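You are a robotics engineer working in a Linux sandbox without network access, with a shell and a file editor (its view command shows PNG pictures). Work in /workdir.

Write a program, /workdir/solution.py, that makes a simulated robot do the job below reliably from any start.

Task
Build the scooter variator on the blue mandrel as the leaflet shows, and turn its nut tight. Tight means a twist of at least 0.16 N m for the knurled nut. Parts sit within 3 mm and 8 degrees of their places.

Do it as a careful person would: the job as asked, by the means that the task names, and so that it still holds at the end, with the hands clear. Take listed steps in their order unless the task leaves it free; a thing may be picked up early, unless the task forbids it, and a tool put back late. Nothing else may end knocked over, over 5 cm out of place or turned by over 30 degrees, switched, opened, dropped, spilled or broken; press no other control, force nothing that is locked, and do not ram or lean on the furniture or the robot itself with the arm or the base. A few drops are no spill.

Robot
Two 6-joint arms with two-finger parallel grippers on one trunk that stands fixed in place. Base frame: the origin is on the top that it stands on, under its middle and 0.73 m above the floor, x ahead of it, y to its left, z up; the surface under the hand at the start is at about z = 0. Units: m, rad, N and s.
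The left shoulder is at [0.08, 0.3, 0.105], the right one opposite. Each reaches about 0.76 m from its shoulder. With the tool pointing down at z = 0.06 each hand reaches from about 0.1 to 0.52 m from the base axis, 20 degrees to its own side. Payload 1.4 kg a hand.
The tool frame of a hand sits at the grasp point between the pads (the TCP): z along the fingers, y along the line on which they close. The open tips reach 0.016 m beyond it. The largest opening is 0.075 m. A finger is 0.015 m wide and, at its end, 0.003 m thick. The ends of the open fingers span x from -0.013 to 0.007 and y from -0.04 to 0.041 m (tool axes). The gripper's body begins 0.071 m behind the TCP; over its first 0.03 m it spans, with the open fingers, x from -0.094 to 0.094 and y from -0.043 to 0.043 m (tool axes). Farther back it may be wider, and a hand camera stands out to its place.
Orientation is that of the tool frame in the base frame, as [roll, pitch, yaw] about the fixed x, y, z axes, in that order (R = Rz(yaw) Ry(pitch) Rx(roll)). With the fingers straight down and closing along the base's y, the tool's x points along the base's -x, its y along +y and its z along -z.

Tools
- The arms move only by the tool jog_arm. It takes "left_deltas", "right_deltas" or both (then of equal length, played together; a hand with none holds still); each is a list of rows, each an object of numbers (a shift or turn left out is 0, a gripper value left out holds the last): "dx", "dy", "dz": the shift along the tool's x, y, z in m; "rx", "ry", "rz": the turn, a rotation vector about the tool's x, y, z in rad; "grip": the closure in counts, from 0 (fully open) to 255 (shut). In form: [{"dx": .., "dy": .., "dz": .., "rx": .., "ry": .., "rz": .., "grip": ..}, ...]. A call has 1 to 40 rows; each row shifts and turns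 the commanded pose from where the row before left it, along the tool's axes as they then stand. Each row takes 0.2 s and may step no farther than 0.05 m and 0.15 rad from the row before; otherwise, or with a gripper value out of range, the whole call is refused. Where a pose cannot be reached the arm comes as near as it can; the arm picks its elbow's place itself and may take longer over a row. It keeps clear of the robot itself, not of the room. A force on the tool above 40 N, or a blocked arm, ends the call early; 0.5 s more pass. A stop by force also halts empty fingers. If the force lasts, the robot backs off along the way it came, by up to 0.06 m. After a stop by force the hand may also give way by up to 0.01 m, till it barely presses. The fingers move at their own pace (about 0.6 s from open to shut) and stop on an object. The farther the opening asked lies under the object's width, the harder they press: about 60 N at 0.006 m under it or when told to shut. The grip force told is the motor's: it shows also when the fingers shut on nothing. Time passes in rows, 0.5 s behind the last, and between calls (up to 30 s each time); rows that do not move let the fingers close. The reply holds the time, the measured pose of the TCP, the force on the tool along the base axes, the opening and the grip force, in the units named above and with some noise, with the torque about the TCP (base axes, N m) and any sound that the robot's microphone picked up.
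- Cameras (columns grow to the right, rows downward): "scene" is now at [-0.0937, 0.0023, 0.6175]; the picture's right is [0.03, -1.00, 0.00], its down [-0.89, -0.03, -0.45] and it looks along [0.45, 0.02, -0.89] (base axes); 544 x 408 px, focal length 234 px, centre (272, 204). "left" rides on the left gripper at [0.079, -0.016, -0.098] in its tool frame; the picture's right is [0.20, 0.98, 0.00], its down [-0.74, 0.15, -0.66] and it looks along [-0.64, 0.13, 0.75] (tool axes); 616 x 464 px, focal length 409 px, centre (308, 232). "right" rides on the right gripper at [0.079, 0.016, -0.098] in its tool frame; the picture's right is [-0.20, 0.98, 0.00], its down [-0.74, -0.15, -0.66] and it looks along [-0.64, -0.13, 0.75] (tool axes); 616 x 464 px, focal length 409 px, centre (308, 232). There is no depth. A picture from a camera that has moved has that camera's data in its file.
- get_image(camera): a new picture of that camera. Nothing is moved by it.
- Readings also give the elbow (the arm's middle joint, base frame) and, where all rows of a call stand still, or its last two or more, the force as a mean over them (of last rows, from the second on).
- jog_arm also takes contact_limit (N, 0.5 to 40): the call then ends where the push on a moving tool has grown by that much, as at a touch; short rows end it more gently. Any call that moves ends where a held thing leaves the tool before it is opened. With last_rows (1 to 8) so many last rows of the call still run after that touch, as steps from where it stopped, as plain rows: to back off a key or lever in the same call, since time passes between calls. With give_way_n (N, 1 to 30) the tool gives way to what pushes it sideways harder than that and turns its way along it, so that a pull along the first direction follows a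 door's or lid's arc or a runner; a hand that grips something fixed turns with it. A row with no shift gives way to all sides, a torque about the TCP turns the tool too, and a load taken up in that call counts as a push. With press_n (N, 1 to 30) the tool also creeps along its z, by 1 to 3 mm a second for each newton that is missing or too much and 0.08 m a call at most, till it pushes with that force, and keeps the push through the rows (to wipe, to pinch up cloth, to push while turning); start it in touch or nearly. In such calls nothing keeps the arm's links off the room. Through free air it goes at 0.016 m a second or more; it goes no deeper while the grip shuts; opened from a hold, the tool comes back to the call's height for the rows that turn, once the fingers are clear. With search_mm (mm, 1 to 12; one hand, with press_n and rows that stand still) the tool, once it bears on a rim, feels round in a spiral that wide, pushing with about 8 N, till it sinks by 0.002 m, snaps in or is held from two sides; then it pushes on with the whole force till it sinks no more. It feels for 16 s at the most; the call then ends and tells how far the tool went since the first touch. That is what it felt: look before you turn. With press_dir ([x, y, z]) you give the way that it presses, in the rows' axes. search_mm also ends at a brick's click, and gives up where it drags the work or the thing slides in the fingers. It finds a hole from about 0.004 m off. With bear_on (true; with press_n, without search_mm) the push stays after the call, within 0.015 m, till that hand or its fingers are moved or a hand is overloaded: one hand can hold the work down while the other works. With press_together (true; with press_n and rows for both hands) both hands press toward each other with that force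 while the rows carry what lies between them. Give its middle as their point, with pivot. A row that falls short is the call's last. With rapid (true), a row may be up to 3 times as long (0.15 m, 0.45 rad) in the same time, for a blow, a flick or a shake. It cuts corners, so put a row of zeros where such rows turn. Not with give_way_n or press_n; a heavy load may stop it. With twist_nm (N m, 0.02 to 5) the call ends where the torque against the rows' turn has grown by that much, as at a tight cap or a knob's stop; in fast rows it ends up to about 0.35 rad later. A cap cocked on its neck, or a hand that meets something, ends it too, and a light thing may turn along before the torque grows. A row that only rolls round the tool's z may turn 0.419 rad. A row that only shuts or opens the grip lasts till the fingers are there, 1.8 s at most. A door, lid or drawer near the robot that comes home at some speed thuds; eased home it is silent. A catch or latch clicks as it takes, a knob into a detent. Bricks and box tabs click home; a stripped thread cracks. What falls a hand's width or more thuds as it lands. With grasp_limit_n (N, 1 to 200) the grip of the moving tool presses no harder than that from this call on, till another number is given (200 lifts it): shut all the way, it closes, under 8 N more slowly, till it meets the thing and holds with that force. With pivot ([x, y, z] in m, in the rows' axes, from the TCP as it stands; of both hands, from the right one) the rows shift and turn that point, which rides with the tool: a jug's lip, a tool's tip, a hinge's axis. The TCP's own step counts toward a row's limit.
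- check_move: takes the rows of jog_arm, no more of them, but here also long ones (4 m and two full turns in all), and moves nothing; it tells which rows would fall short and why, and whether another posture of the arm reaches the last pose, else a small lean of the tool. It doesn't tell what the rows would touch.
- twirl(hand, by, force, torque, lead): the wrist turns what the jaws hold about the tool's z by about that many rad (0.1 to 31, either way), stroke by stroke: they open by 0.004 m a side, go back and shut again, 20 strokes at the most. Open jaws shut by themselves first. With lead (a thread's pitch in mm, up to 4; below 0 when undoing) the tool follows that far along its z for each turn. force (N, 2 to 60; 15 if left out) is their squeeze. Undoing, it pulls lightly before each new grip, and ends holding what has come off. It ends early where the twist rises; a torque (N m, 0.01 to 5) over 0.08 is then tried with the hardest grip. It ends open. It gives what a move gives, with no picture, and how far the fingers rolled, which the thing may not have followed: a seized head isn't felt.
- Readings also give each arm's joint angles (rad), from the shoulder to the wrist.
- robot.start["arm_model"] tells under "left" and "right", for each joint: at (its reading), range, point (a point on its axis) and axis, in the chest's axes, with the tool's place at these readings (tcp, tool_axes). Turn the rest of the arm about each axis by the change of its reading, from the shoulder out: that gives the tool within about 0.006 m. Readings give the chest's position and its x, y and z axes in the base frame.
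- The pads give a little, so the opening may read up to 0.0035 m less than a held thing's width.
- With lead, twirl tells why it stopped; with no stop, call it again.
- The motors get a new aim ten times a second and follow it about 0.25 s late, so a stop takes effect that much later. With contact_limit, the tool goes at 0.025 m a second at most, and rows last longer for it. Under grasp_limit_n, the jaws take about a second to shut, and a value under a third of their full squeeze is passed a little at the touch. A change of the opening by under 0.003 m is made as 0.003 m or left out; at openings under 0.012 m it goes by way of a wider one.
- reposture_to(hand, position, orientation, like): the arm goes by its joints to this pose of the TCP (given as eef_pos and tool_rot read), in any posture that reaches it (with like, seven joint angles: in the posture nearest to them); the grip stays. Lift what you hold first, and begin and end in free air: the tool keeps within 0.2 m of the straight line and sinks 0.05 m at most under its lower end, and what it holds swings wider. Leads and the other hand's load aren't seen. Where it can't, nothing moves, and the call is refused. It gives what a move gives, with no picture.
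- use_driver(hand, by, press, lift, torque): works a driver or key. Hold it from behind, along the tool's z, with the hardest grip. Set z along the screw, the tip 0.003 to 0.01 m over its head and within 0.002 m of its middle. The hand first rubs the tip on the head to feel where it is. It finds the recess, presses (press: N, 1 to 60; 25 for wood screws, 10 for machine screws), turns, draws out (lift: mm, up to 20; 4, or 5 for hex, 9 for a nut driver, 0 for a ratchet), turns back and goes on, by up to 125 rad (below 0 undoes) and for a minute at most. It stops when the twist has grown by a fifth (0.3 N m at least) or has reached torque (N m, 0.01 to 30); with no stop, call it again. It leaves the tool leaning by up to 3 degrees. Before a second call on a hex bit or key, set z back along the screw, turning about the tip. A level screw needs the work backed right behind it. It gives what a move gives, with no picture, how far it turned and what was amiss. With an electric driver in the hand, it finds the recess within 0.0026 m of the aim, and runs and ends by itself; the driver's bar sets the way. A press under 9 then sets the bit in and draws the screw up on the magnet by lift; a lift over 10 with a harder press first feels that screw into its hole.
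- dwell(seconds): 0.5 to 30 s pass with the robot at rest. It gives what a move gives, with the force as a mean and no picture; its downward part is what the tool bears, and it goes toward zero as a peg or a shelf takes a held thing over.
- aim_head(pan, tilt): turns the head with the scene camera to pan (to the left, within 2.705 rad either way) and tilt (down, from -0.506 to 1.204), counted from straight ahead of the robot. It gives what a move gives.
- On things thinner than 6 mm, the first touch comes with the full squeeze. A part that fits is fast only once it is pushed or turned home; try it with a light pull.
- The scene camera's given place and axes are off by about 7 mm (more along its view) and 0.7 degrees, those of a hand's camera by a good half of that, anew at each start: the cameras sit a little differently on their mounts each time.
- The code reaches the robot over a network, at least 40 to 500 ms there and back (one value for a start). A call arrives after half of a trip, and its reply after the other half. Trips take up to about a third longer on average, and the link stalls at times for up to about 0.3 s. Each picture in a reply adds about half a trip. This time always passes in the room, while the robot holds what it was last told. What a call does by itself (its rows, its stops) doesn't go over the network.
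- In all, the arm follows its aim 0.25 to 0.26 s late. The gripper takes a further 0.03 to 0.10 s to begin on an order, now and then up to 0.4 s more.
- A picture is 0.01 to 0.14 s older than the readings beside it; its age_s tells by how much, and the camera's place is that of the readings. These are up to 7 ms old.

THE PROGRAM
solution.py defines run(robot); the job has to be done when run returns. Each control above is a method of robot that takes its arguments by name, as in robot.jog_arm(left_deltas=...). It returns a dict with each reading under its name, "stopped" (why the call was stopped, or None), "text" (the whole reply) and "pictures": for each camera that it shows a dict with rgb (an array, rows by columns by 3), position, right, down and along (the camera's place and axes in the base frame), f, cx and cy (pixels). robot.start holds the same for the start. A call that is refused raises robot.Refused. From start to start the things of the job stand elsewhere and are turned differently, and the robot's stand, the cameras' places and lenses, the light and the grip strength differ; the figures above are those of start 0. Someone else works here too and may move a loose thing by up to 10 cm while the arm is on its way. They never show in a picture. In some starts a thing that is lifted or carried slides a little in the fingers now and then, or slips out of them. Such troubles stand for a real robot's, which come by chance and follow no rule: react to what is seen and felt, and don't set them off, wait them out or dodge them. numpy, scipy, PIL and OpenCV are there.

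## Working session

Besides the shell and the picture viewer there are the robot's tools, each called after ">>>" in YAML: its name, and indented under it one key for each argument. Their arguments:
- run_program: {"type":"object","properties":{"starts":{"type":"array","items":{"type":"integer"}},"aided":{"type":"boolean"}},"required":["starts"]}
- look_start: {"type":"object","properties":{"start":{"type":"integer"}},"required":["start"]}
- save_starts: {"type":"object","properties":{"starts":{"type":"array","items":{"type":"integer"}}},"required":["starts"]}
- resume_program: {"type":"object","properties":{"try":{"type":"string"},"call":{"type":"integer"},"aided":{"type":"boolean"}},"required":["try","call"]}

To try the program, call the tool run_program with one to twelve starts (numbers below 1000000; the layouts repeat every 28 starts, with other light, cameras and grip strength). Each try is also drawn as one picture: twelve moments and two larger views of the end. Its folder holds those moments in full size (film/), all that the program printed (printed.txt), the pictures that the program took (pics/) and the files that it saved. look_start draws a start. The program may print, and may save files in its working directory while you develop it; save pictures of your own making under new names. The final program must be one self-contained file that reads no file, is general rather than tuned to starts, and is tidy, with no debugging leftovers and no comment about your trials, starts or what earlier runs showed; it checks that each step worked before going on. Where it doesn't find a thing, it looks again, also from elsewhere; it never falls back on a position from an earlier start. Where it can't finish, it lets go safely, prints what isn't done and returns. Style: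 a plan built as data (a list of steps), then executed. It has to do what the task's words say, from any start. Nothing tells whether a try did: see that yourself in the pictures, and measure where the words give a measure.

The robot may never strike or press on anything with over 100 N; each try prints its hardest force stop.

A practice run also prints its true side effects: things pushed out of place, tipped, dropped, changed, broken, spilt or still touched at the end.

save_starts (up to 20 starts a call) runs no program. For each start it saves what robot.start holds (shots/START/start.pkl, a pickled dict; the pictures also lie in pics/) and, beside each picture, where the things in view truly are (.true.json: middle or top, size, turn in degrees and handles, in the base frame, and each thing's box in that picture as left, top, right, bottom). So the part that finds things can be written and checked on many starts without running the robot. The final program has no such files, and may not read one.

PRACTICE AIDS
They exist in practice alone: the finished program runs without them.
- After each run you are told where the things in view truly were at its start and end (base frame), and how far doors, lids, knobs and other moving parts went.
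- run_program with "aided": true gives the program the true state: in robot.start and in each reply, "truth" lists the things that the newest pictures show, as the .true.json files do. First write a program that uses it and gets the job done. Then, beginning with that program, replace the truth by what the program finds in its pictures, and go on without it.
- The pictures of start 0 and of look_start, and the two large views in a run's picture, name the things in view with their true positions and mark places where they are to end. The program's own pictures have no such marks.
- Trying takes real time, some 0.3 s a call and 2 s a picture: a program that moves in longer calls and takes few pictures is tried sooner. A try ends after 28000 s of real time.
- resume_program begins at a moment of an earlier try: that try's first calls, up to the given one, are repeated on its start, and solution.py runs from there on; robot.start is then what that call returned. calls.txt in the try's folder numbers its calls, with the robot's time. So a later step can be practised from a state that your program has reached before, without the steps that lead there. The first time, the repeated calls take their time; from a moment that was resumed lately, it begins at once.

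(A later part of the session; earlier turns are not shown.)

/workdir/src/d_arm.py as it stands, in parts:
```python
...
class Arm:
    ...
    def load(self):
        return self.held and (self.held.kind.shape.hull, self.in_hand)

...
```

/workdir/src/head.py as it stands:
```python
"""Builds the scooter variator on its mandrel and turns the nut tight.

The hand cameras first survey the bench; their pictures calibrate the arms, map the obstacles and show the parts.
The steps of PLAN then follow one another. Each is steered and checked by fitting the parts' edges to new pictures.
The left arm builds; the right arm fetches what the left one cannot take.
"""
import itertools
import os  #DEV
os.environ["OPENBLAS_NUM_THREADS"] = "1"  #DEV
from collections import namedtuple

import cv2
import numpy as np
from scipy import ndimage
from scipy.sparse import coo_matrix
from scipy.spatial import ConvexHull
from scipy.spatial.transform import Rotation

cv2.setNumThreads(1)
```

```bash
cd /workdir && python - <<'E'
import pickle,numpy as np,glob
np.set_printoptions(linewidth=200,formatter={'float':lambda x:f'{x:5.1f}'})
D=pickle.load(open(sorted(glob.glob('runs/*_start15/D.pkl'))[-1],'rb'));s=np.array([1,-1,1,-1,1,1])*1e3
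for a,b in zip(D,D[1:]): print(b[0],f'{((b[1]-a[1])*s)[1]:4.0f}','dq',(b[3]-a[3])*s,'late',((b[3]-b[2])*s).round().astype(int),'lag',((b[1]-b[3])*s).round().astype(int))
E
```

```text
1   -0 dq [  0.7   0.7   1.3   0.6   0.4   0.6] late [1 0 1 0 0 0] lag [ 5 21 18 23 19 18]
1    1 dq [ -0.4   0.3   1.0   0.7  -0.2  -0.3] late [0 0 0 0 0 0] lag [ 6 22 18 24 20 19]
1    1 dq [  1.8   1.4   3.0   1.6   1.1   1.4] late [2 1 2 1 1 1] lag [ 5 22 16 23 20 19]
1    2 dq [ -0.4   3.1  -0.7   5.3  -0.7  -0.7] late [-1  0  0  0 -3 -1] lag [ 8 20 19 20 23 22]
1    2 dq [  2.6   0.6   1.2   0.5   4.7   6.0] late [1 0 1 0 2 2] lag [ 7 22 19 21 20 18]
1    4 dq [  2.5   3.2   2.4   3.9   3.6   0.1] late [1 0 0 0 2 1] lag [ 9 23 21 21 21 22]
1    4 dq [  2.2   2.6   1.1   0.4   0.9   0.8] late [0 0 1 0 0 0] lag [11 24 24 25 24 25]
1    8 dq [  8.7   8.3   7.2   5.7   9.7  17.3] late [ 0  1  1  0 -1  1] lag [10 24 25 27 22 15]
1   16 dq [ 12.1  20.6  22.6  22.3  12.8   9.3] late [1 1 3 5 2 2] lag [14 19 18 21 25 22]
6  -60 dq [-36.7 -29.5 -20.1 -23.1 -17.1 -27.9] late [-1 -1 -2 -3 -3 -4] lag [-10 -11 -22 -16 -18 -10]
1   -0 dq [ -0.6   0.9  -0.1   1.0  -0.2  -0.6] late [-1  0 -1 -1  0  0] lag [ -9 -12 -22 -17 -17 -10]
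1   -1 dq [ -0.2   0.1  -0.3  -0.5   1.1   1.4] late [-1  1  1  0  0 -1] lag [-10 -13 -22 -18 -20 -12]
1   -1 dq [ -0.6   0.1  -0.7   0.2  -0.3  -0.6] late [ 0 -1 -1 -1  0  0] lag [-10 -14 -23 -19 -20 -12]
1   -2 dq [ -6.4  -5.4  -3.4  -2.5  -8.0  -3.2] late [-1 -2 -2 -3 -2  0] lag [ -6 -11 -21 -18 -14 -11]
1   -2 dq [ -0.6   0.9  -0.1   1.0  -0.2  -0.6] late [-1  0 -1 -1  0  0] lag [ -7 -14 -23 -21 -16 -13]
1   -4 dq [  0.7  -0.8  -1.3  -0.6   0.4   0.5] late [ 0 -1 -1 -1  0  0] lag [-12 -17 -26 -25 -20 -17]
1   -4 dq [ -1.9  -7.7  -3.0  -6.4  -1.5  -5.7] late [-2  0 -1 -1 -1 -1] lag [-14 -13 -27 -22 -23 -15]
1   -8 dq [-14.1 -11.6 -14.8 -14.5 -15.1  -6.7] late [ 0 -2 -4 -5 -2 -1] lag [ -8 -10 -20 -16 -16 -17]
1  -16 dq [-13.7 -21.2 -26.0 -19.8 -14.7 -18.6] late [-2 -2 -3 -5 -3 -4] lag [-10  -5 -10 -12 -17 -14]
1    4 dq [  0.3  -0.7  -1.8  -1.0   0.2   0.2] late [ 0 -1 -1 -1  0  0] lag [ -6   0  -4  -7 -13 -10]
1    4 dq [  2.3   0.3  -0.2   0.4   2.8   1.1] late [ 0  0 -1  0  0  0] lag [ -5   4   0  -3 -12  -7]
1    4 dq [  1.3   0.2   0.2  -0.1  -0.4  -0.5] late [0 0 0 0 0 0] lag [-2  8  4  1 -8 -3]
1    4 dq [ -0.4   0.0  -0.4  -0.4  -0.2  -0.3] late [0 0 0 0 0 0] lag [ 2 12  8  5 -3  2]
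1    4 dq [  1.4   2.1   2.0   2.0  -1.1   1.1] late [1 0 1 0 0 0] lag [ 5 13 10  7  2  4]
1    4 dq [  1.6  -1.2  -1.7  -2.6   2.9   1.3] late [0 0 0 0 0 0] lag [ 7 19 16 14  3  7]
1    4 dq [  0.2   2.4   2.6   2.2  -1.0  -1.5] late [1 0 1 0 0 0] lag [11 20 17 16  8 13]
1    4 dq [  4.8   0.3   0.6   0.3   0.5   0.6] late [1 0 0 0 0 0] lag [10 24 21 19 11 16]
1    4 dq [  7.1   6.8   4.1   0.4  -0.6   1.6] late [-1 -1 -1 -2 -2  0] lag [ 7 21 21 23 16 18]
1    4 dq [  2.0   0.4   0.7   0.3   2.4   3.2] late [1 0 1 0 0 0] lag [ 9 25 24 26 18 19]
1    4 dq [  7.2   7.6   9.2   8.4   7.8   7.2] late [0 1 1 1 2 2] lag [ 6 21 19 22 14 16]
1    4 dq [  0.1  -0.2   0.3  -0.6  -1.2  -1.5] late [ 0  0  1  0 -1 -2] lag [10 25 22 27 19 21]
1    4 dq [  3.5   8.3   5.7   5.6   1.7   8.1] late [1 0 1 0 0 0] lag [10 21 21 25 21 17]
1  -32 dq [ -2.9   0.0   1.2   0.3  -4.0  -3.9] late [-1  0 -1  0 -1 -1] lag [ -1 -11 -12 -12  -8  -9]
1   -4 dq [ -1.8  -3.4  -1.7  -2.4   0.9   0.3] late [ 1 -2 -2 -2  2  1] lag [ -3 -12 -15 -14 -13 -14]
1   -4 dq [ -0.7  -2.5  -1.9  -1.4  -0.3  -2.9] late [-1  0 -1  0  0  0] lag [ -7 -13 -17 -16 -17 -15]
1   -4 dq [ -0.6   1.0   0.3   1.4  -0.3  -0.6] late [0 1 1 2 0 0] lag [-10 -18 -21 -22 -21 -18]
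1   -4 dq [ -7.6  -8.6  -0.3  -8.7  -8.6  -8.8] late [-2 -2  0 -4 -5 -3] lag [ -6 -13 -25 -17 -16 -13]
1   32 dq [  3.0   0.3  -1.4   3.3   5.1   3.9] late [-1  1  1  2 -1 -1] lag [ 5 18  8 16 12 13]
1    4 dq [  4.0   0.2   0.2   1.8   3.3   1.6] late [ 1 -1 -1  0  2  1] lag [ 5 22 12 19 13 16]
1    4 dq [ -0.3   5.0   4.2   7.3  -0.7   1.1] late [ 0  1  2  1 -1  2] lag [ 9 21 12 15 18 19]
1    4 dq [  0.1   2.9   1.3   0.5  -0.1   2.4] late [0 0 1 0 1 1] lag [13 22 15 19 22 20]
1    4 dq [  6.8   2.6   3.0   4.2   8.3   5.2] late [0 0 1 0 0 0] lag [11 23 16 19 18 19]
4  -32 dq [ -4.1  -3.4  -2.8  -2.3  -3.4  -1.6] late [ 0  0 -1  0  0  0] lag [  0  -5 -13 -16 -12 -10]
1   -4 dq [ -1.9   0.7   0.2   0.4  -2.3  -3.1] late [0 0 0 0 0 0] lag [ -2 -10 -18 -20 -14 -11]
1   -4 dq [ -1.5  -1.4  -1.8  -4.2  -4.9   0.5] late [-1  0 -1 -1 -2 -1] lag [ -4 -13 -20 -20 -13 -15]
1   -4 dq [ -0.9  -5.8  -1.7  -8.1   0.9  -4.3] late [-1 -1 -2 -2  0 -2] lag [ -8 -11 -22 -16 -18 -15]
1   -4 dq [ -1.9  -0.6  -2.0  -1.5  -1.1  -1.5] late [-1  0 -1 -1  0  0] lag [-10 -14 -24 -19 -21 -17]
4   32 dq [  4.2   3.3   1.9   2.6   3.5   1.7] late [0 0 0 0 0 0] lag [ 1 15  6 16  9 11]
1    4 dq [  1.7   1.9  -0.5   4.6   2.5   2.7] late [1 1 1 2 2 1] lag [ 3 17 10 15 10 13]
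1    4 dq [  0.7  -0.5  -0.7  -0.1  -0.4   2.2] late [1 0 0 0 2 2] lag [ 6 21 15 19 15 14]
1    4 dq [  4.3   3.1   3.9   5.7   4.8   3.2] late [0 1 1 2 0 0] lag [ 6 22 15 18 14 15]
1    4 dq [  4.5   1.0   1.1   0.0   2.7   3.6] late [0 0 1 0 0 0] lag [ 5 25 18 21 15 16]
3 -150 dq [-143.1 -101.5 -95.5 -103.4 -124.1 -123.3] late [  0   0   0 -10 -13 -12] lag [ -2 -23 -36 -25 -11 -11]
1   -0 dq [ -0.4   0.8   0.1   1.2  -0.9  -1.2] late [ 0 -1 -1 -1  0  0] lag [ -1 -24 -36 -26 -10 -10]
1   -3 dq [ -0.8  -9.6  -7.6  -7.1   0.2  -1.0] late [ 0 -1 -4 -3  0  0] lag [ -3 -18 -32 -22 -13 -12]
6  150 dq [136.3 115.0 102.0 105.9 114.8 117.4] late [0 0 1 0 0 0] lag [10 17 16 22 22 21]
1   -0 dq [  0.5   0.4   1.1   0.7   0.3   0.4] late [0 0 0 0 0 0] lag [10 17 15 21 22 20]
1    3 dq [  1.7   2.3   0.8   1.4   4.4   2.8] late [ 0  2  1  2  0 -2] lag [11 18 17 23 21 20]
3 -150 dq [-138.6 -120.9 -118.9 -117.5 -117.7 -118.9] late [ -1   1   1 -13 -15 -11] lag [  0 -11 -14 -10 -12 -11]
1   -0 dq [ -0.5  -0.9  -2.0  -1.1  -0.3  -0.5] late [ 0  0 -1  0  0  0] lag [  0 -10 -12  -9 -12 -10]
1   -3 dq [ -0.8  -0.6  -2.2  -0.9  -0.5  -2.4] late [ 0 -2 -3 -2 -2 -1] lag [ -2 -13 -13 -11 -14 -11]
6  150 dq [135.7 120.3 122.5 119.3 111.4 119.3] late [0 0 1 0 0 0] lag [12 17 15 20 25 20]
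1   -0 dq [  0.5   0.4   1.1   0.7   0.3   0.4] late [0 0 0 0 0 0] lag [12 17 14 19 24 19]
1    3 dq [  6.9   2.0   2.3   4.0   8.6   6.9] late [0 1 1 2 1 1] lag [ 8 17 15 18 19 15]
```

```bash
cd /workdir; ls; ls src runs; wc -l src/*.py dev.py build.py; cat build.py; cat dev.py
```

```text
ba.py
base0.py
base1.py
build.py
cal0.py
calib_dev.py
dev.py
explore6.py
fit1.py
g1.py
g2.py
g3.py
g4.py
g5.py
g6.py
geo.py
kin.py
mont.py
pics
pics.py
prof.py
runs
shots
solution.py
src
start0
t1.py
t2.py
v
x0.pkl
z_survey.py
runs:
003_start0
004_start0
005_start0
006_start0
007_start0
007_start1
007_start2
007_start3
008_start0
008_start11
008_start13
008_start15
008_start17
008_start2
008_start22
008_start23
008_start27
008_start5
008_start8
008_start9
009_start15

src:
a_geom.py
b_shape.py
d_arm.py
e_view.py
f_calib.py
head.py
z_tmp.py
  133 src/a_geom.py
  132 src/b_shape.py
  252 src/d_arm.py
   50 src/e_view.py
   80 src/f_calib.py
   19 src/head.py
   80 src/z_tmp.py
   44 dev.py
    7 build.py
  797 total
import glob,sys
def source(dev=True):
    s='\n\n'.join(open(f).read() for f in ['/workdir/src/head.py']+sorted(glob.glob('/workdir/src/?_*.py')))
    s=s.replace('cv2.setNumThreads(1)\n\n\n','cv2.setNumThreads(1)\n\n')
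    if dev: return s+open('/workdir/dev.py').read()
    return ''.join(l for l in s.splitlines(True) if not l.rstrip().endswith('#DEV'))
if __name__=='__main__': open('/workdir/solution.py','w').write(source('final' not in sys.argv))


# ================= development harness (not in the final file)
import pickle, sys, time, io, os
np.set_printoptions(precision=1, suppress=True, linewidth=220)
_LOG = []
def note(*a):
    with open('notes.txt', 'a') as f: print(f'[{_R.n if _R else 0} {_R.clock if _R else 0:.0f}]', *a, file=f)
_R = None
class _P(pickle.Pickler):
    def persistent_id(self, o):
        if isinstance(o, _Robot): return 'robot'
        if type(o).__name__ == 'Kind': return 'kind:' + o.name
        if isinstance(o, type) and globals().get(o.__name__) is o: return 'class:' + o.__name__
    def reducer_override(self, o):
        if globals().get(type(o).__name__) is type(o) and type(o).__name__ in ('Pose', 'Arm', 'View', 'Part', 'Bench', 'Job'):
            return object.__new__, (type(o),), o.__dict__
        return NotImplemented
class _U(pickle.Unpickler):
    def persistent_load(self, k):
        if k == 'robot': return _R
        if k.startswith('kind:'): return [x for x in globals().values() if type(x).__name__ == 'Kind' and x.name == k[5:]][0]
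        return globals()[k[6:]]
def dump(name, o):
    with open(name + '.pkl', 'wb') as f: _P(f).dump(o)
def undump(path):
    with open(path, 'rb') as f: return _U(f).load()
class _Robot:
    def __init__(s, r): s.r, s.start, s.Refused, s.n, s.clock, s.truth = r, r.start, r.Refused, 0, 0, None
    def __getattr__(s, k):
        def call(**kw):
            s.n += 1
            o = getattr(s.r, k)(**kw); s.clock = o.get('clock', s.clock); s.last = o
            if o.get('truth'): s.truth = o['truth']
            head = o['text'].split('clock')[0].strip()
            with open('texts.txt', 'a') as f: print(s.n, s.clock, k, head[:400].replace('\n', ' | '), [x for x in o['text'].split('\n') if 'sound' in x], file=f)
            return o
        return call
_run = run
def run(robot):
    global _R
    _R = _Robot(robot); t = time.time()
    try: _run(_R)
```

```bash
cd /workdir; cat src/head.py src/a_geom.py src/b_shape.py
```

```text
"""Builds the scooter variator on its mandrel and turns the nut tight.

The hand cameras first survey the bench; their pictures calibrate the arms, map the obstacles and show the parts.
The steps of PLAN then follow one another. Each is steered and checked by fitting the parts' edges to new pictures.
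The left arm builds; the right arm fetches what the left one cannot take.
"""
import itertools
import os  #DEV
os.environ["OPENBLAS_NUM_THREADS"] = "1"  #DEV
from collections import namedtuple

import cv2
import numpy as np
from scipy import ndimage
from scipy.sparse import coo_matrix
from scipy.spatial import ConvexHull
from scipy.spatial.transform import Rotation

cv2.setNumThreads(1)
MM = 1e-3
DEG = np.pi / 180
UP = np.array([0.0, 0.0, 1.0])
DOWN = np.diag([-1.0, 1.0, -1.0])


class Trouble(Exception):
    """Something did not go as planned; the step may be tried again."""


# ---------------------------------------------------------------- geometry

def rot_x(a):
    c, s = np.cos(a), np.sin(a)
    return np.array([[1, 0, 0], [0, c, -s], [0, s, c]])


def rot_y(a):
    c, s = np.cos(a), np.sin(a)
    return np.array([[c, 0, s], [0, 1, 0], [-s, 0, c]])


def rot_z(a):
    c, s = np.cos(a), np.sin(a)
    return np.array([[c, -s, 0], [s, c, 0], [0, 0, 1]])


def exp(vector):
    return cv2.Rodrigues(np.array(vector, float))[0]


def log(matrix):
    return Rotation.from_matrix(matrix).as_rotvec()


def norm(v):
    return np.linalg.norm(v, axis=-1)


def unit(v):
    return v / (norm(v)[..., None] + 1e-12)


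def wrap(angle, period=2 * np.pi):
    return (angle + period / 2) % period - period / 2


def angle_between(a, b):
    return np.arccos(np.clip(unit(a) @ unit(b), -1, 1))


def bearing(v):
    return np.arctan2(v[..., 1], v[..., 0])


def ring(radius, count, first=0.0):
    a = first + np.arange(count) * 2 * np.pi / count
    return radius * np.c_[np.cos(a), np.sin(a)]


class Pose:
    """A rigid transform, or an array of them: place p and axes R (as columns)."""

    def __init__(self, p=(0, 0, 0), R=np.eye(3)):
        self.p, self.R = np.array(p, float), np.array(R, float)

    @staticmethod
    def stack(poses):
        return Pose([pose.p for pose in poses], [pose.R for pose in poses])

    def __getitem__(self, index):
        return Pose(self.p[index], self.R[index])

    def __matmul__(self, other):
        return Pose(self.p + (self.R @ other.p[..., None])[..., 0], self.R @ other.R)

    def __call__(self, points):
        return np.asarray(points) @ self.R.T + self.p

    def __sub__(self, other):
        return np.r_[self.p - other.p, log(self.R @ other.R.T)]

    def inv(self):
        return Pose(-self.p @ self.R, self.R.T)

    def shifted(self, shift):
        return Pose(self.p + shift, self.R)

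    def raised(self, height):
        return self.shifted(height * UP)

    def nudged(self, twist):
        return Pose(self.p + twist[:3], exp(twist[3:]) @ self.R)

    def turned(self, angle, about):
        return Pose(about + rot_z(angle) @ (self.p - about), rot_z(angle) @ self.R)

    @property
    def yaw(self):
        return bearing(self.R[..., 0])


def spin(angle):
    return Pose(R=rot_z(angle))


class Hull:
    """A convex solid round some corners, which are given in mm."""

    def __init__(self, *corners):
        self.corners = np.concatenate(corners) * MM
        self.planes = np.unique(ConvexHull(self.corners).equations.round(6), axis=0)

    def heights(self, points):
        return points @ self.planes[:, :3].T + self.planes[:, 3]

    def distance(self, points):
        return self.heights(points).max(1).min(initial=1.0)

    def hides(self, points, eye, margin):
        at_eye, at_points = self.heights(eye) - margin, self.heights(points) - margin
        crossing = at_eye / (at_eye - at_points + 1e-12)
        enter = np.where(at_points < at_eye, crossing, 0).max(1)
        leave = np.where(at_points < at_eye, 1, np.minimum(crossing, 1)).min(1)
        return enter < leave


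def block(x, y, z):
    return np.array(list(itertools.product(x, y, z)), float)


def drum(radius, z, x=0.0, sides=12):
    return np.array([(x + a, b, c) for a, b in ring(radius / np.cos(np.pi / sides), sides) for c in z])
class Shape:
    """A solid that lies between a lower and an upper height map, with its sharp edges.

    It is built from turned profiles and prisms that are given in mm; it works in m.
    """

    CELL = 0.25

    def __init__(self, reach):
        self.reach = reach
        self.grid = np.arange(-reach, reach + self.CELL, self.CELL, dtype=np.float32)
        self.low = np.full((len(self.grid),) * 2, 1e3, np.float32)
        self.high = -self.low
        self.points, self.tangents = np.zeros((0, 3)), np.zeros((0, 3))
        self.flanks = []
        self.spacing = max(0.9, reach / 25)

    def _fill(self, inside, low, high):
        inside = cv2.erode(inside.astype(np.uint8), np.ones((3, 3))) > 0
        self.low = np.where(inside, np.minimum(self.low, low), self.low).astype(np.float32)
        self.high = np.where(inside, np.maximum(self.high, high), self.high).astype(np.float32)

    def _edge(self, points, tangents):
        self.points = np.r_[self.points, points * MM]
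        self.tangents = np.r_[self.tangents, unit(tangents) + 0 * points]

    def _line(self, a, b):
        a, b = np.array(a, float), np.array(b, float)
        count = max(1, round(norm(b - a) / self.spacing))
        self._edge(a + (b - a) * ((np.arange(count) + 0.5) / count)[:, None], b - a)

    def circle(self, radius, z):
        x, y = ring(radius, max(30, round(2 * np.pi * radius / self.spacing))).T
        self._edge(np.c_[x, y, z + 0 * x], np.c_[-y, x, 0 * x])
        return self

    def turned(self, *profile):
        """Adds a solid of revolution; the profile lists (radius, lower z, upper z) from the inside out."""
        radius, low, high = np.array(profile, float).T
        r = np.hypot(self.grid[:, None], self.grid)
        self._fill((r >= radius[0]) & (r <= radius[-1]), np.interp(r, radius, low), np.interp(r, radius, high))
        for z, outward in ((low, -1), (high, 1)):
            steps = np.c_[np.diff(radius), np.diff(z)]
            slope = np.r_[outward * np.pi / 2, bearing(steps), -outward * np.pi / 2]
            moves = np.r_[True, norm(steps) > 0, True]
            for k in np.flatnonzero(moves[:-1]):
                following = slope[k + 1 + np.argmax(moves[k + 1:])]
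                if radius[k] > 0 and abs(following - slope[k]) > 0.4:
                    self.circle(radius[k], z[k])
            self.flanks += [(radius[k], z[k], z[k + 1]) for k in range(len(steps))
                            if steps[k, 0] == 0 and outward * steps[k, 1] < 0]
        self.flanks.append((radius[-1], low[-1], high[-1]))
        return self

    def prism(self, outline, low, high, turns=1, first=0.0):
        """Adds copies round the z axis of an upright prism; its faces may slope (one height per corner)."""
        outline = np.array(outline, float)
        low, high = low + 0 * outline[:, 0], high + 0 * outline[:, 0]
        for turn in range(turns):
            xy = outline @ rot_z(first + 2 * np.pi * turn / turns)[:2, :2].T
            inside = np.zeros(self.low.shape, np.uint8)
            cv2.fillPoly(inside, [np.round((xy[:, ::-1] + self.reach) / self.CELL * 16).astype(np.int32)], 1, shift=4)
            planes = np.linalg.lstsq(np.c_[xy, np.ones(len(xy))], np.c_[low, high], rcond=None)[0].T
            self._fill(inside, *(a * self.grid[:, None] + b * self.grid + c for a, b, c in planes))
            for k in range(len(xy)):
                for z in (low, high):
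                    self._line([*xy[k - 1], z[k - 1]], [*xy[k], z[k]])
                if angle_between(xy[k - 1] - xy[k - 2], xy[k] - xy[k - 1]) > 0.5:
                    self._line([*xy[k - 1], low[k - 1]], [*xy[k - 1], high[k - 1]])
        return self

    def done(self):
        """Derives the solid's size, its middle, a hull round it and points all over its skin."""
        self.radius, self.height = norm(self.points[:, :2]).max(), self.points[:, 2].max()
        self.middle = self.height / 2 * UP
        self.hull = Hull(drum(self.radius / MM, (0, self.height / MM)))
        every = max(6, self.reach // 4)
        z = np.arange(0.5, self.height / MM, every * self.CELL)
        solid = (self.low[::every, ::every, None] < z) & (z < self.high[::every, ::every, None])
        i, j, k = np.nonzero(solid & ~ndimage.binary_erosion(solid))
        self.skin = np.r_[self.points, np.c_[self.grid[i * every], self.grid[j * every], z[k]] * MM]
        return self

    def contains(self, points):
        mm = points / MM
        cell = np.clip(((mm[..., :2] + self.reach) / self.CELL + 0.5).astype(int), 0, len(self.grid) - 1)
        i, j = cell[..., 0], cell[..., 1]
        return (mm[..., 2] > self.low[i, j] + 0.3) & (mm[..., 2] < self.high[i, j] - 0.3)

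    def hides(self, points, eye):
        """Tells which points this solid hides from the eye; all in its own frame."""
        hidden = self.hull.hides(points, eye, 0.0)
        points = points[hidden]
        rays = unit(eye - points)
        size = np.hypot(self.radius, self.height / 2)
        nearest = ((self.middle - points) * rays).sum(1)
        begin = np.maximum(nearest - size, 0.8 * MM)
        along = begin[:, None] + (nearest + size - begin)[:, None] * np.linspace(0, 1, 64) ** 1.5
        hidden[hidden] = self.contains(points[:, None] + along[..., None] * rays[:, None]).any(1)
        return hidden

    def outline(self, eye):
        """The edge points and tangents that are seen from the eye, with the silhouettes of round flanks."""
        points, tangents = [self.points], [self.tangents]
        for radius, a, b in self.flanks:
            if norm(eye[:2]) > 1.3 * radius * MM and abs(b - a) > 2:
                z = np.arange(min(a, b) + 0.7, max(a, b) - 0.3, self.spacing)
                for side in (-1, 1):
                    at = bearing(eye) + side * np.arccos(radius * MM / norm(eye[:2]))
                    points.append(np.c_[radius * np.cos(at) + 0 * z, radius * np.sin(at) + 0 * z, z] * MM)
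                    tangents.append(np.tile(UP, (len(z), 1)))
        points, tangents = np.concatenate(points), np.concatenate(tangents)
        seen = ~self.hides(points, eye)
        return points[seen], tangents[seen]


def box(x0, x1, half_width):
    return [(x0, -half_width), (x1, -half_width), (x1, half_width), (x0, half_width)]


def slotted(x0, x1, half_width, slot_from, half_slot):
    return [(x0, -half_width), (x1, -half_width), (x1, -half_slot), (slot_from, -half_slot),
            (slot_from, half_slot), (x1, half_slot), (x1, half_width), (x0, half_width)]


def notched_disc(radius, notch_from, half_notch):
    outline = []
    for k in range(3):
        arc = np.linspace(np.arcsin(half_notch / radius), 2 * np.pi / 3 - np.arcsin(half_notch / radius), 20)
        corners = [(notch_from, -half_notch), (notch_from, half_notch), *(radius * np.c_[np.cos(arc), np.sin(arc)])]
        outline += list(np.array(corners) @ rot_z(2 * np.pi * k / 3)[:2, :2].T)
    return outline
```

```bash
cd /workdir; cat src/d_arm.py
```

```text
# ---------------------------------------------------------------- the arms

JOINTS_LOW = np.array([-2.583, -1.536, 0.035, -1.536, 0.25, -2.059])
JOINTS_HIGH = np.array([3.019, 2.059, 3.054, 1.536, 2.89, 2.059])
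UPPER_ARM, FOREARM, FOREARM_BEND, WRIST_LINK = 0.264, np.hypot(0.245, 0.06), np.arctan2(0.06, 0.245), 0.074
WRIST_TO_TCP = np.array([0.044, 0.0, 0.1663])
JOINT_PLAY = np.array([0.009, 0.02, 0.02, 0.023, 0.021, 0.019])
WIDEST = 0.075

FINGER_TIP = Hull(block((-7, 6.5), (0, 2.2), (15.5,)), block((-21, 6.5), (0, 4.2), (0,)))
FINGER = Hull(block((-21, 6.5), (0, 4.2), (0,)), block((-70, 6.5), (1, 23), (-52,)),
              block((-90, 6.5), (2, 25), (-71, -62)))
HAND = [Hull(block((-94, 8), (-46, 46), (-100, -71))), Hull(drum(35, (-200, -100), -44, 8)),
        Hull(block((-15, 102), (-32, 32), (-125, -92)))]


class Arm:
    """One arm: its kinematics, corrected by the calibration, and moves that make up for the joints' friction."""

    def __init__(self, robot, name):
        self.robot, self.name = robot, name
        self.side = 1 if name == 'left' else -1
        self.base = np.array([0.06, 0.3 * self.side, 0.0])
        self.offsets, self.shift = np.zeros(6), np.zeros(3)
        self.lag = np.array([-JOINT_PLAY, JOINT_PLAY])
        self.read(robot.start)
        self.command, self.first_joints = self.q, self.q
        self.given_mount = self.mount = self.nominal(self.q).inv() @ camera_pose(robot.start['pictures'][name])
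        self.bench_colour = None
        self.held = self.in_hand = None

    def links(self, q):
        """The places of the shoulder, the elbow, the forearm's end and the wrist."""
        angles = np.array([q[1], q[1] + q[2] - FOREARM_BEND, q[1] + q[2] + q[3]])
        lengths = np.array([UPPER_ARM, FOREARM, WRIST_LINK])
        r, z = np.cumsum([0.02, *lengths * np.sin(angles)]), np.cumsum([0.105, *lengths * np.cos(angles)])
        return self.base + np.c_[r * np.cos(q[0]), -self.side * r * np.sin(q[0]), z]

    def nominal(self, q):
        R = (rot_z(-self.side * q[0]) @ rot_y(q[1] + q[2] + q[3] - np.pi) @ rot_x(self.side * (q[4] - np.pi / 2))
             @ rot_z(self.side * q[5]) @ DOWN)
        return Pose(self.links(q)[-1] + R @ WRIST_TO_TCP, R)

    def nominal_joints(self, pose):
        """The joint angles for a pose or an array of poses; NaN where the arm is too short."""
        wrist = pose.p - pose.R @ WRIST_TO_TCP - self.base
        heading = bearing(wrist)
        c, s, axes = np.cos(heading)[..., None], np.sin(heading)[..., None], pose.R @ DOWN
        ahead, aside = c * axes[..., 0, :] + s * axes[..., 1, :], c * axes[..., 1, :] - s * axes[..., 0, :]
        pitch = np.arctan2(ahead[..., 2], axes[..., 2, 2]) + np.pi
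        r = norm(wrist[..., :2]) - 0.02 - WRIST_LINK * np.sin(pitch)
        z = wrist[..., 2] - 0.105 - WRIST_LINK * np.cos(pitch)
        cosine = (r * r + z * z - UPPER_ARM ** 2 - FOREARM ** 2) / (2 * UPPER_ARM * FOREARM)
        bend = np.arccos(np.where(abs(cosine) < 0.97, cosine, np.nan))
        shoulder = np.arctan2(r, z) - np.arctan2(FOREARM * np.sin(bend), UPPER_ARM + FOREARM * np.cos(bend))
        elbow = bend + FOREARM_BEND
        return np.stack([-self.side * heading, shoulder, elbow, pitch - shoulder - elbow,
                         np.pi / 2 - self.side * np.arcsin(np.clip(aside[..., 2], -1, 1)),
                         self.side * np.arctan2(aside[..., 0], aside[..., 1])], -1)

    def pose(self, q=None):
        """Where the tool truly is at these readings."""
        return self.nominal((self.q if q is None else q) + self.offsets).shifted(self.shift)

    def joints(self, pose):
        return self.nominal_joints(pose.shifted(-self.shift)) - self.offsets

    @staticmethod
    def leeway(q):
        """How far the joints are from their limits, less their play; negative where they cannot go."""
        return np.nan_to_num((np.minimum(q - JOINTS_LOW, JOINTS_HIGH - q) - JOINT_PLAY).min(-1), nan=-1.0)

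    def read(self, reply):
        self.reading = Pose(reply[self.name + '_eef_pos'],
                            Rotation.from_euler('xyz', reply[self.name + '_tool_rot']).as_matrix())
        self.q, self.gap = self.nominal_joints(self.reading), reply[self.name + '_finger_gap']

    def rows(self, commands):
        """Rows of jog_arm that lead through these joint commands, and the command at the end of each."""
        rows, ends, last = [], [], self.command
        for command in commands:
            for count in itertools.count(1):
                between = np.linspace(last, command, count + 1)
                steps = [self.nominal(a).inv() @ self.nominal(b) - Pose() for a, b in zip(between, between[1:])]
                if all(norm(step[:3]) < 0.048 and norm(step[3:]) < 0.145 for step in steps):
                    break
            rows += [dict(zip(('dx', 'dy', 'dz', 'rx', 'ry', 'rz'), step.tolist())) for step in steps]
            ends += list(between[1:])
            last = command
        return rows, ends

    def send(self, commands, **options):
        rows, ends = self.rows(commands)
        for first in range(0, len(rows), 40):
            reply = self.robot.jog_arm(**{self.name + '_deltas': rows[first:first + 40]}, **options)
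            self.read(reply)
            self.command = ends[first:first + 40][-1]
            if reply['stopped'] or 'out of reach' in reply['text']:
                self.regain_command(reply)
                raise Trouble(f"the {self.name} arm stopped: {reply['stopped'] or 'out of reach'}")
        return reply

    def regain_command(self, reply):
        """After a call that ended early, makes the commanded pose a known one again."""
        self.command = self.q
        if 'commanded pose is now' not in reply['text']:
            try:
                self.read(self.robot.reposture_to(hand=self.name, position=self.reading.p.tolist(),
                                                  orientation=reply[self.name + '_tool_rot']))
            except self.robot.Refused:
                pass

    def commands(self, path):
        """Commands that lead each joint by its lag, in the way that it has to go, and these ways."""
        commands, command, ways, last = [], self.command, np.zeros(6), self.q
        for q in path:
            moving = abs(q - last) > 0.0006
            ways, last = np.where(moving, np.sign(q - last), ways), np.where(moving, q, last)
            command = np.where(moving, q + self.lag[(ways > 0).astype(int), range(6)], command)
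            commands.append(np.clip(command, JOINTS_LOW + 0.004, JOINTS_HIGH - 0.004))
        return commands, ways

    def follow(self, path, free=True, **options):
        """Moves through these joint readings; a move through free air also teaches the lags."""
        start = self.q
        commands, ways = self.commands(path)
        reply = self.send(commands + commands[-1:] * (2 if len(path) > 3 else 0), **options)
        if free:
            for joint in np.flatnonzero(ways):
                way = int(ways[joint] > 0)
                surprise = self.command[joint] - self.q[joint] - self.lag[way, joint]
                self.lag[way, joint] += surprise
                self.lag[1 - way, joint] += surprise * 0.4 * (abs(self.q - start).max() > 0.15)
            middle, half = self.lag.mean(0), np.clip(np.diff(self.lag, axis=0)[0] / 2, 0.3 * JOINT_PLAY, 2.5 * JOINT_PLAY)
            self.lag = np.array([middle - half, middle + half])
        return reply

    def line(self, goal, step):
        """The joint readings along a straight way to the goal."""
        here = self.pose()
        twist = goal - here
        count = int(max(norm(twist[:3]) / step, norm(twist[3:]) / 0.08)) + 1
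        path = self.joints(Pose.stack([here.nudged(twist * k / count) for k in range(1, count + 1)]))
        if self.leeway(path).min() < -0.03:
            raise Trouble(f'the {self.name} arm cannot reach')
        return list(path)

    def go_straight(self, goal, step=10 * MM, **options):
        return self.follow(self.line(goal, step), **options)

    def settle(self, goal, within=0.5 * MM):
        """Corrects the tool's pose in free air till it reads as the goal."""
        for _ in range(5):
            error = goal - self.pose()
            if norm(error[:3]) < within and norm(error[3:]) < 25 * within:
                break
            self.go_straight(goal)

    def grip(self, gap):
        counts = int(np.clip(round(255 * (1 - gap / WIDEST)), 0, 255))
        self.read(self.robot.jog_arm(**{self.name + '_deltas': [{'grip': counts}]}))

    def look(self):
        picture = self.robot.get_image(camera=self.name)['pictures'][self.name]
        return View(picture, self)

    def clearance(self, q, gap, obstacles, load=None):
        """The room, up to 30 mm, between the obstacle points or the bench and the arm with its load (hull, in hand)."""
        tool = self.pose(q)
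        near = (obstacles - tool.p) @ tool.R
        near = near[(near[:, 2] < (0.14 if load else 0.046)) & (abs(near[:, :2]) < 0.135).all(1)]
        beside = near[(abs(near[:, 1]) < gap / 2 + 0.055) & (near[:, 0] < 0.037) & (near[:, 2] < 0.046)]
        beside[:, 1] = abs(beside[:, 1]) - gap / 2
        behind = near[near[:, 2] < -0.04]
        rooms = [30 * MM]
        for hull, points, allowance, reach in ([(FINGER_TIP, beside, 0, gap / 2), (FINGER, beside, 0.7 * MM, gap / 2)]
                                               + [(hull, behind, 4 * MM, 0) for hull in HAND]):
            lowest = tool.p[2] + min((hull.corners * [1, side, 1] + [0, side * reach, 0]).dot(tool.R[2]).min()
                                     for side in (1, -1))
            rooms.append(min(hull.distance(points), lowest) - allowance)
        if load:
            hull, in_hand = load
            rooms += [hull.distance(in_hand.inv()(near)), (tool @ in_hand)(hull.corners)[:, 2].min()]
        links = self.links(q + self.offsets)[1:] + self.shift
        high = obstacles[obstacles[:, 2] > links[:, 2].min() - 0.07]
        for a, b in zip(links, links[1:]):
            share = np.clip((high - a) @ (b - a) / norm(b - a) ** 2, 0, 1)
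            rooms.append(min(norm(high - a - share[:, None] * (b - a)).min(initial=1.0), b[2]) - 0.04)
        return min(rooms)

    def load(self):
        return self.held and (self.held.kind.shape.hull, self.in_hand)

    def sweep(self, a, b, step):
        """Joint readings from a to b, no more than about a step apart at any point of the hand."""
        poses = [self.pose(q) for q in np.linspace(a, b, 5)]
        length = sum(max(norm((y - x)[:3]), 0.27 * norm((y - x)[3:])) for x, y in zip(poses, poses[1:]))
        return list(np.linspace(a, b, int(length / step) + 2)[1:])

    def detours(self, a, b):
        """Lists of joint readings to pass on the way from a to b, the plainest first."""
        def lifted(q, by):
            return np.clip(q - by * np.array([0, 1, -0.25, 0, 0, 0]), JOINTS_LOW + 0.1, JOINTS_HIGH - 0.1)

        yield []
        for by in (0.15, 0.3, 0.5, 0.8):
            yield from ([lifted((a + b) / 2, 1.5 * by)], [lifted(a, by)], [lifted(b, by)],
                        [lifted(a, by), lifted(b, by)])
        chance = np.random.default_rng(0)
        for _ in range(150):
            yield [lifted(q + chance.normal(0, 0.25, 6), chance.uniform(0, 0.9)) for q in (a, b)]

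    def travel(self, goal, obstacles, room=18 * MM):
        """Goes to these joint readings on a way that keeps clear of the obstacles."""
        ends = [(self.pose(q), self.clearance(q, self.gap, obstacles, self.load())) for q in (self.q, goal)]

        def is_clear(q):
            here = self.pose(q)
            need = min(room, *(has - 1.5 * MM + 0.12 * norm(here.p - end.p) for end, has in ends))
            return self.clearance(q, self.gap, obstacles, self.load()) >= need

        for vias in self.detours(self.q, goal):
            legs = list(zip([self.q] + vias, vias + [goal]))
            if all(is_clear(q) for a, b in legs for q in self.sweep(a, b, 15 * MM)):
                path = [q for a, b in legs for q in self.sweep(a, b, 34 * MM) + [b]]
                path[-2] = 0.8 * path[-1] + 0.2 * (path[-3] if len(path) > 2 else self.q)
                rows = self.rows(self.commands(path)[0])[0]
                if 'every row' in self.robot.check_move(**{self.name + '_deltas': rows[:40]})['text']:
                    return self.follow(path)
        raise Trouble(f'the {self.name} arm finds no free way')

    def posture(self, heading, radius, height, lean):
        """The joint readings for a tool that leans outward at this place."""
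        return self.joints(Pose(self.base + rot_z(heading) @ [radius, 0, height], rot_z(heading) @ rot_y(-lean) @ DOWN))

    def rise(self):
        """Lifts the hand straight up from where it starts."""
        out = self.pose().p - self.base
        self.go_straight(self.pose(self.posture(bearing(out), norm(out[:2]), 0.24, 35 * DEG)), 20 * MM)

    def park(self, obstacles):
        self.travel(self.posture(self.side * 50 * DEG, 0.27, 0.3, 40 * DEG), obstacles)

    def viewpoint(self, target, distance, heading, tilt, roll):
        """The joint readings at which the camera sees the target past the fingers, along a ray tilted from plumb."""
        ray = unit(self.mount.R @ [0, -0.27, 1])
        across = unit(np.cross(ray, [1, 0, 0]))
        in_tool = np.c_[np.cross(across, ray), across, ray]
        ahead = bearing(target - self.base)
        in_room = rot_z(ahead + heading) @ rot_y(-tilt) @ rot_z(roll - heading) @ DOWN
        R = in_room @ in_tool.T
        return self.joints(Pose(target - distance * in_room[:, 2] - R @ self.mount.p, R))
```

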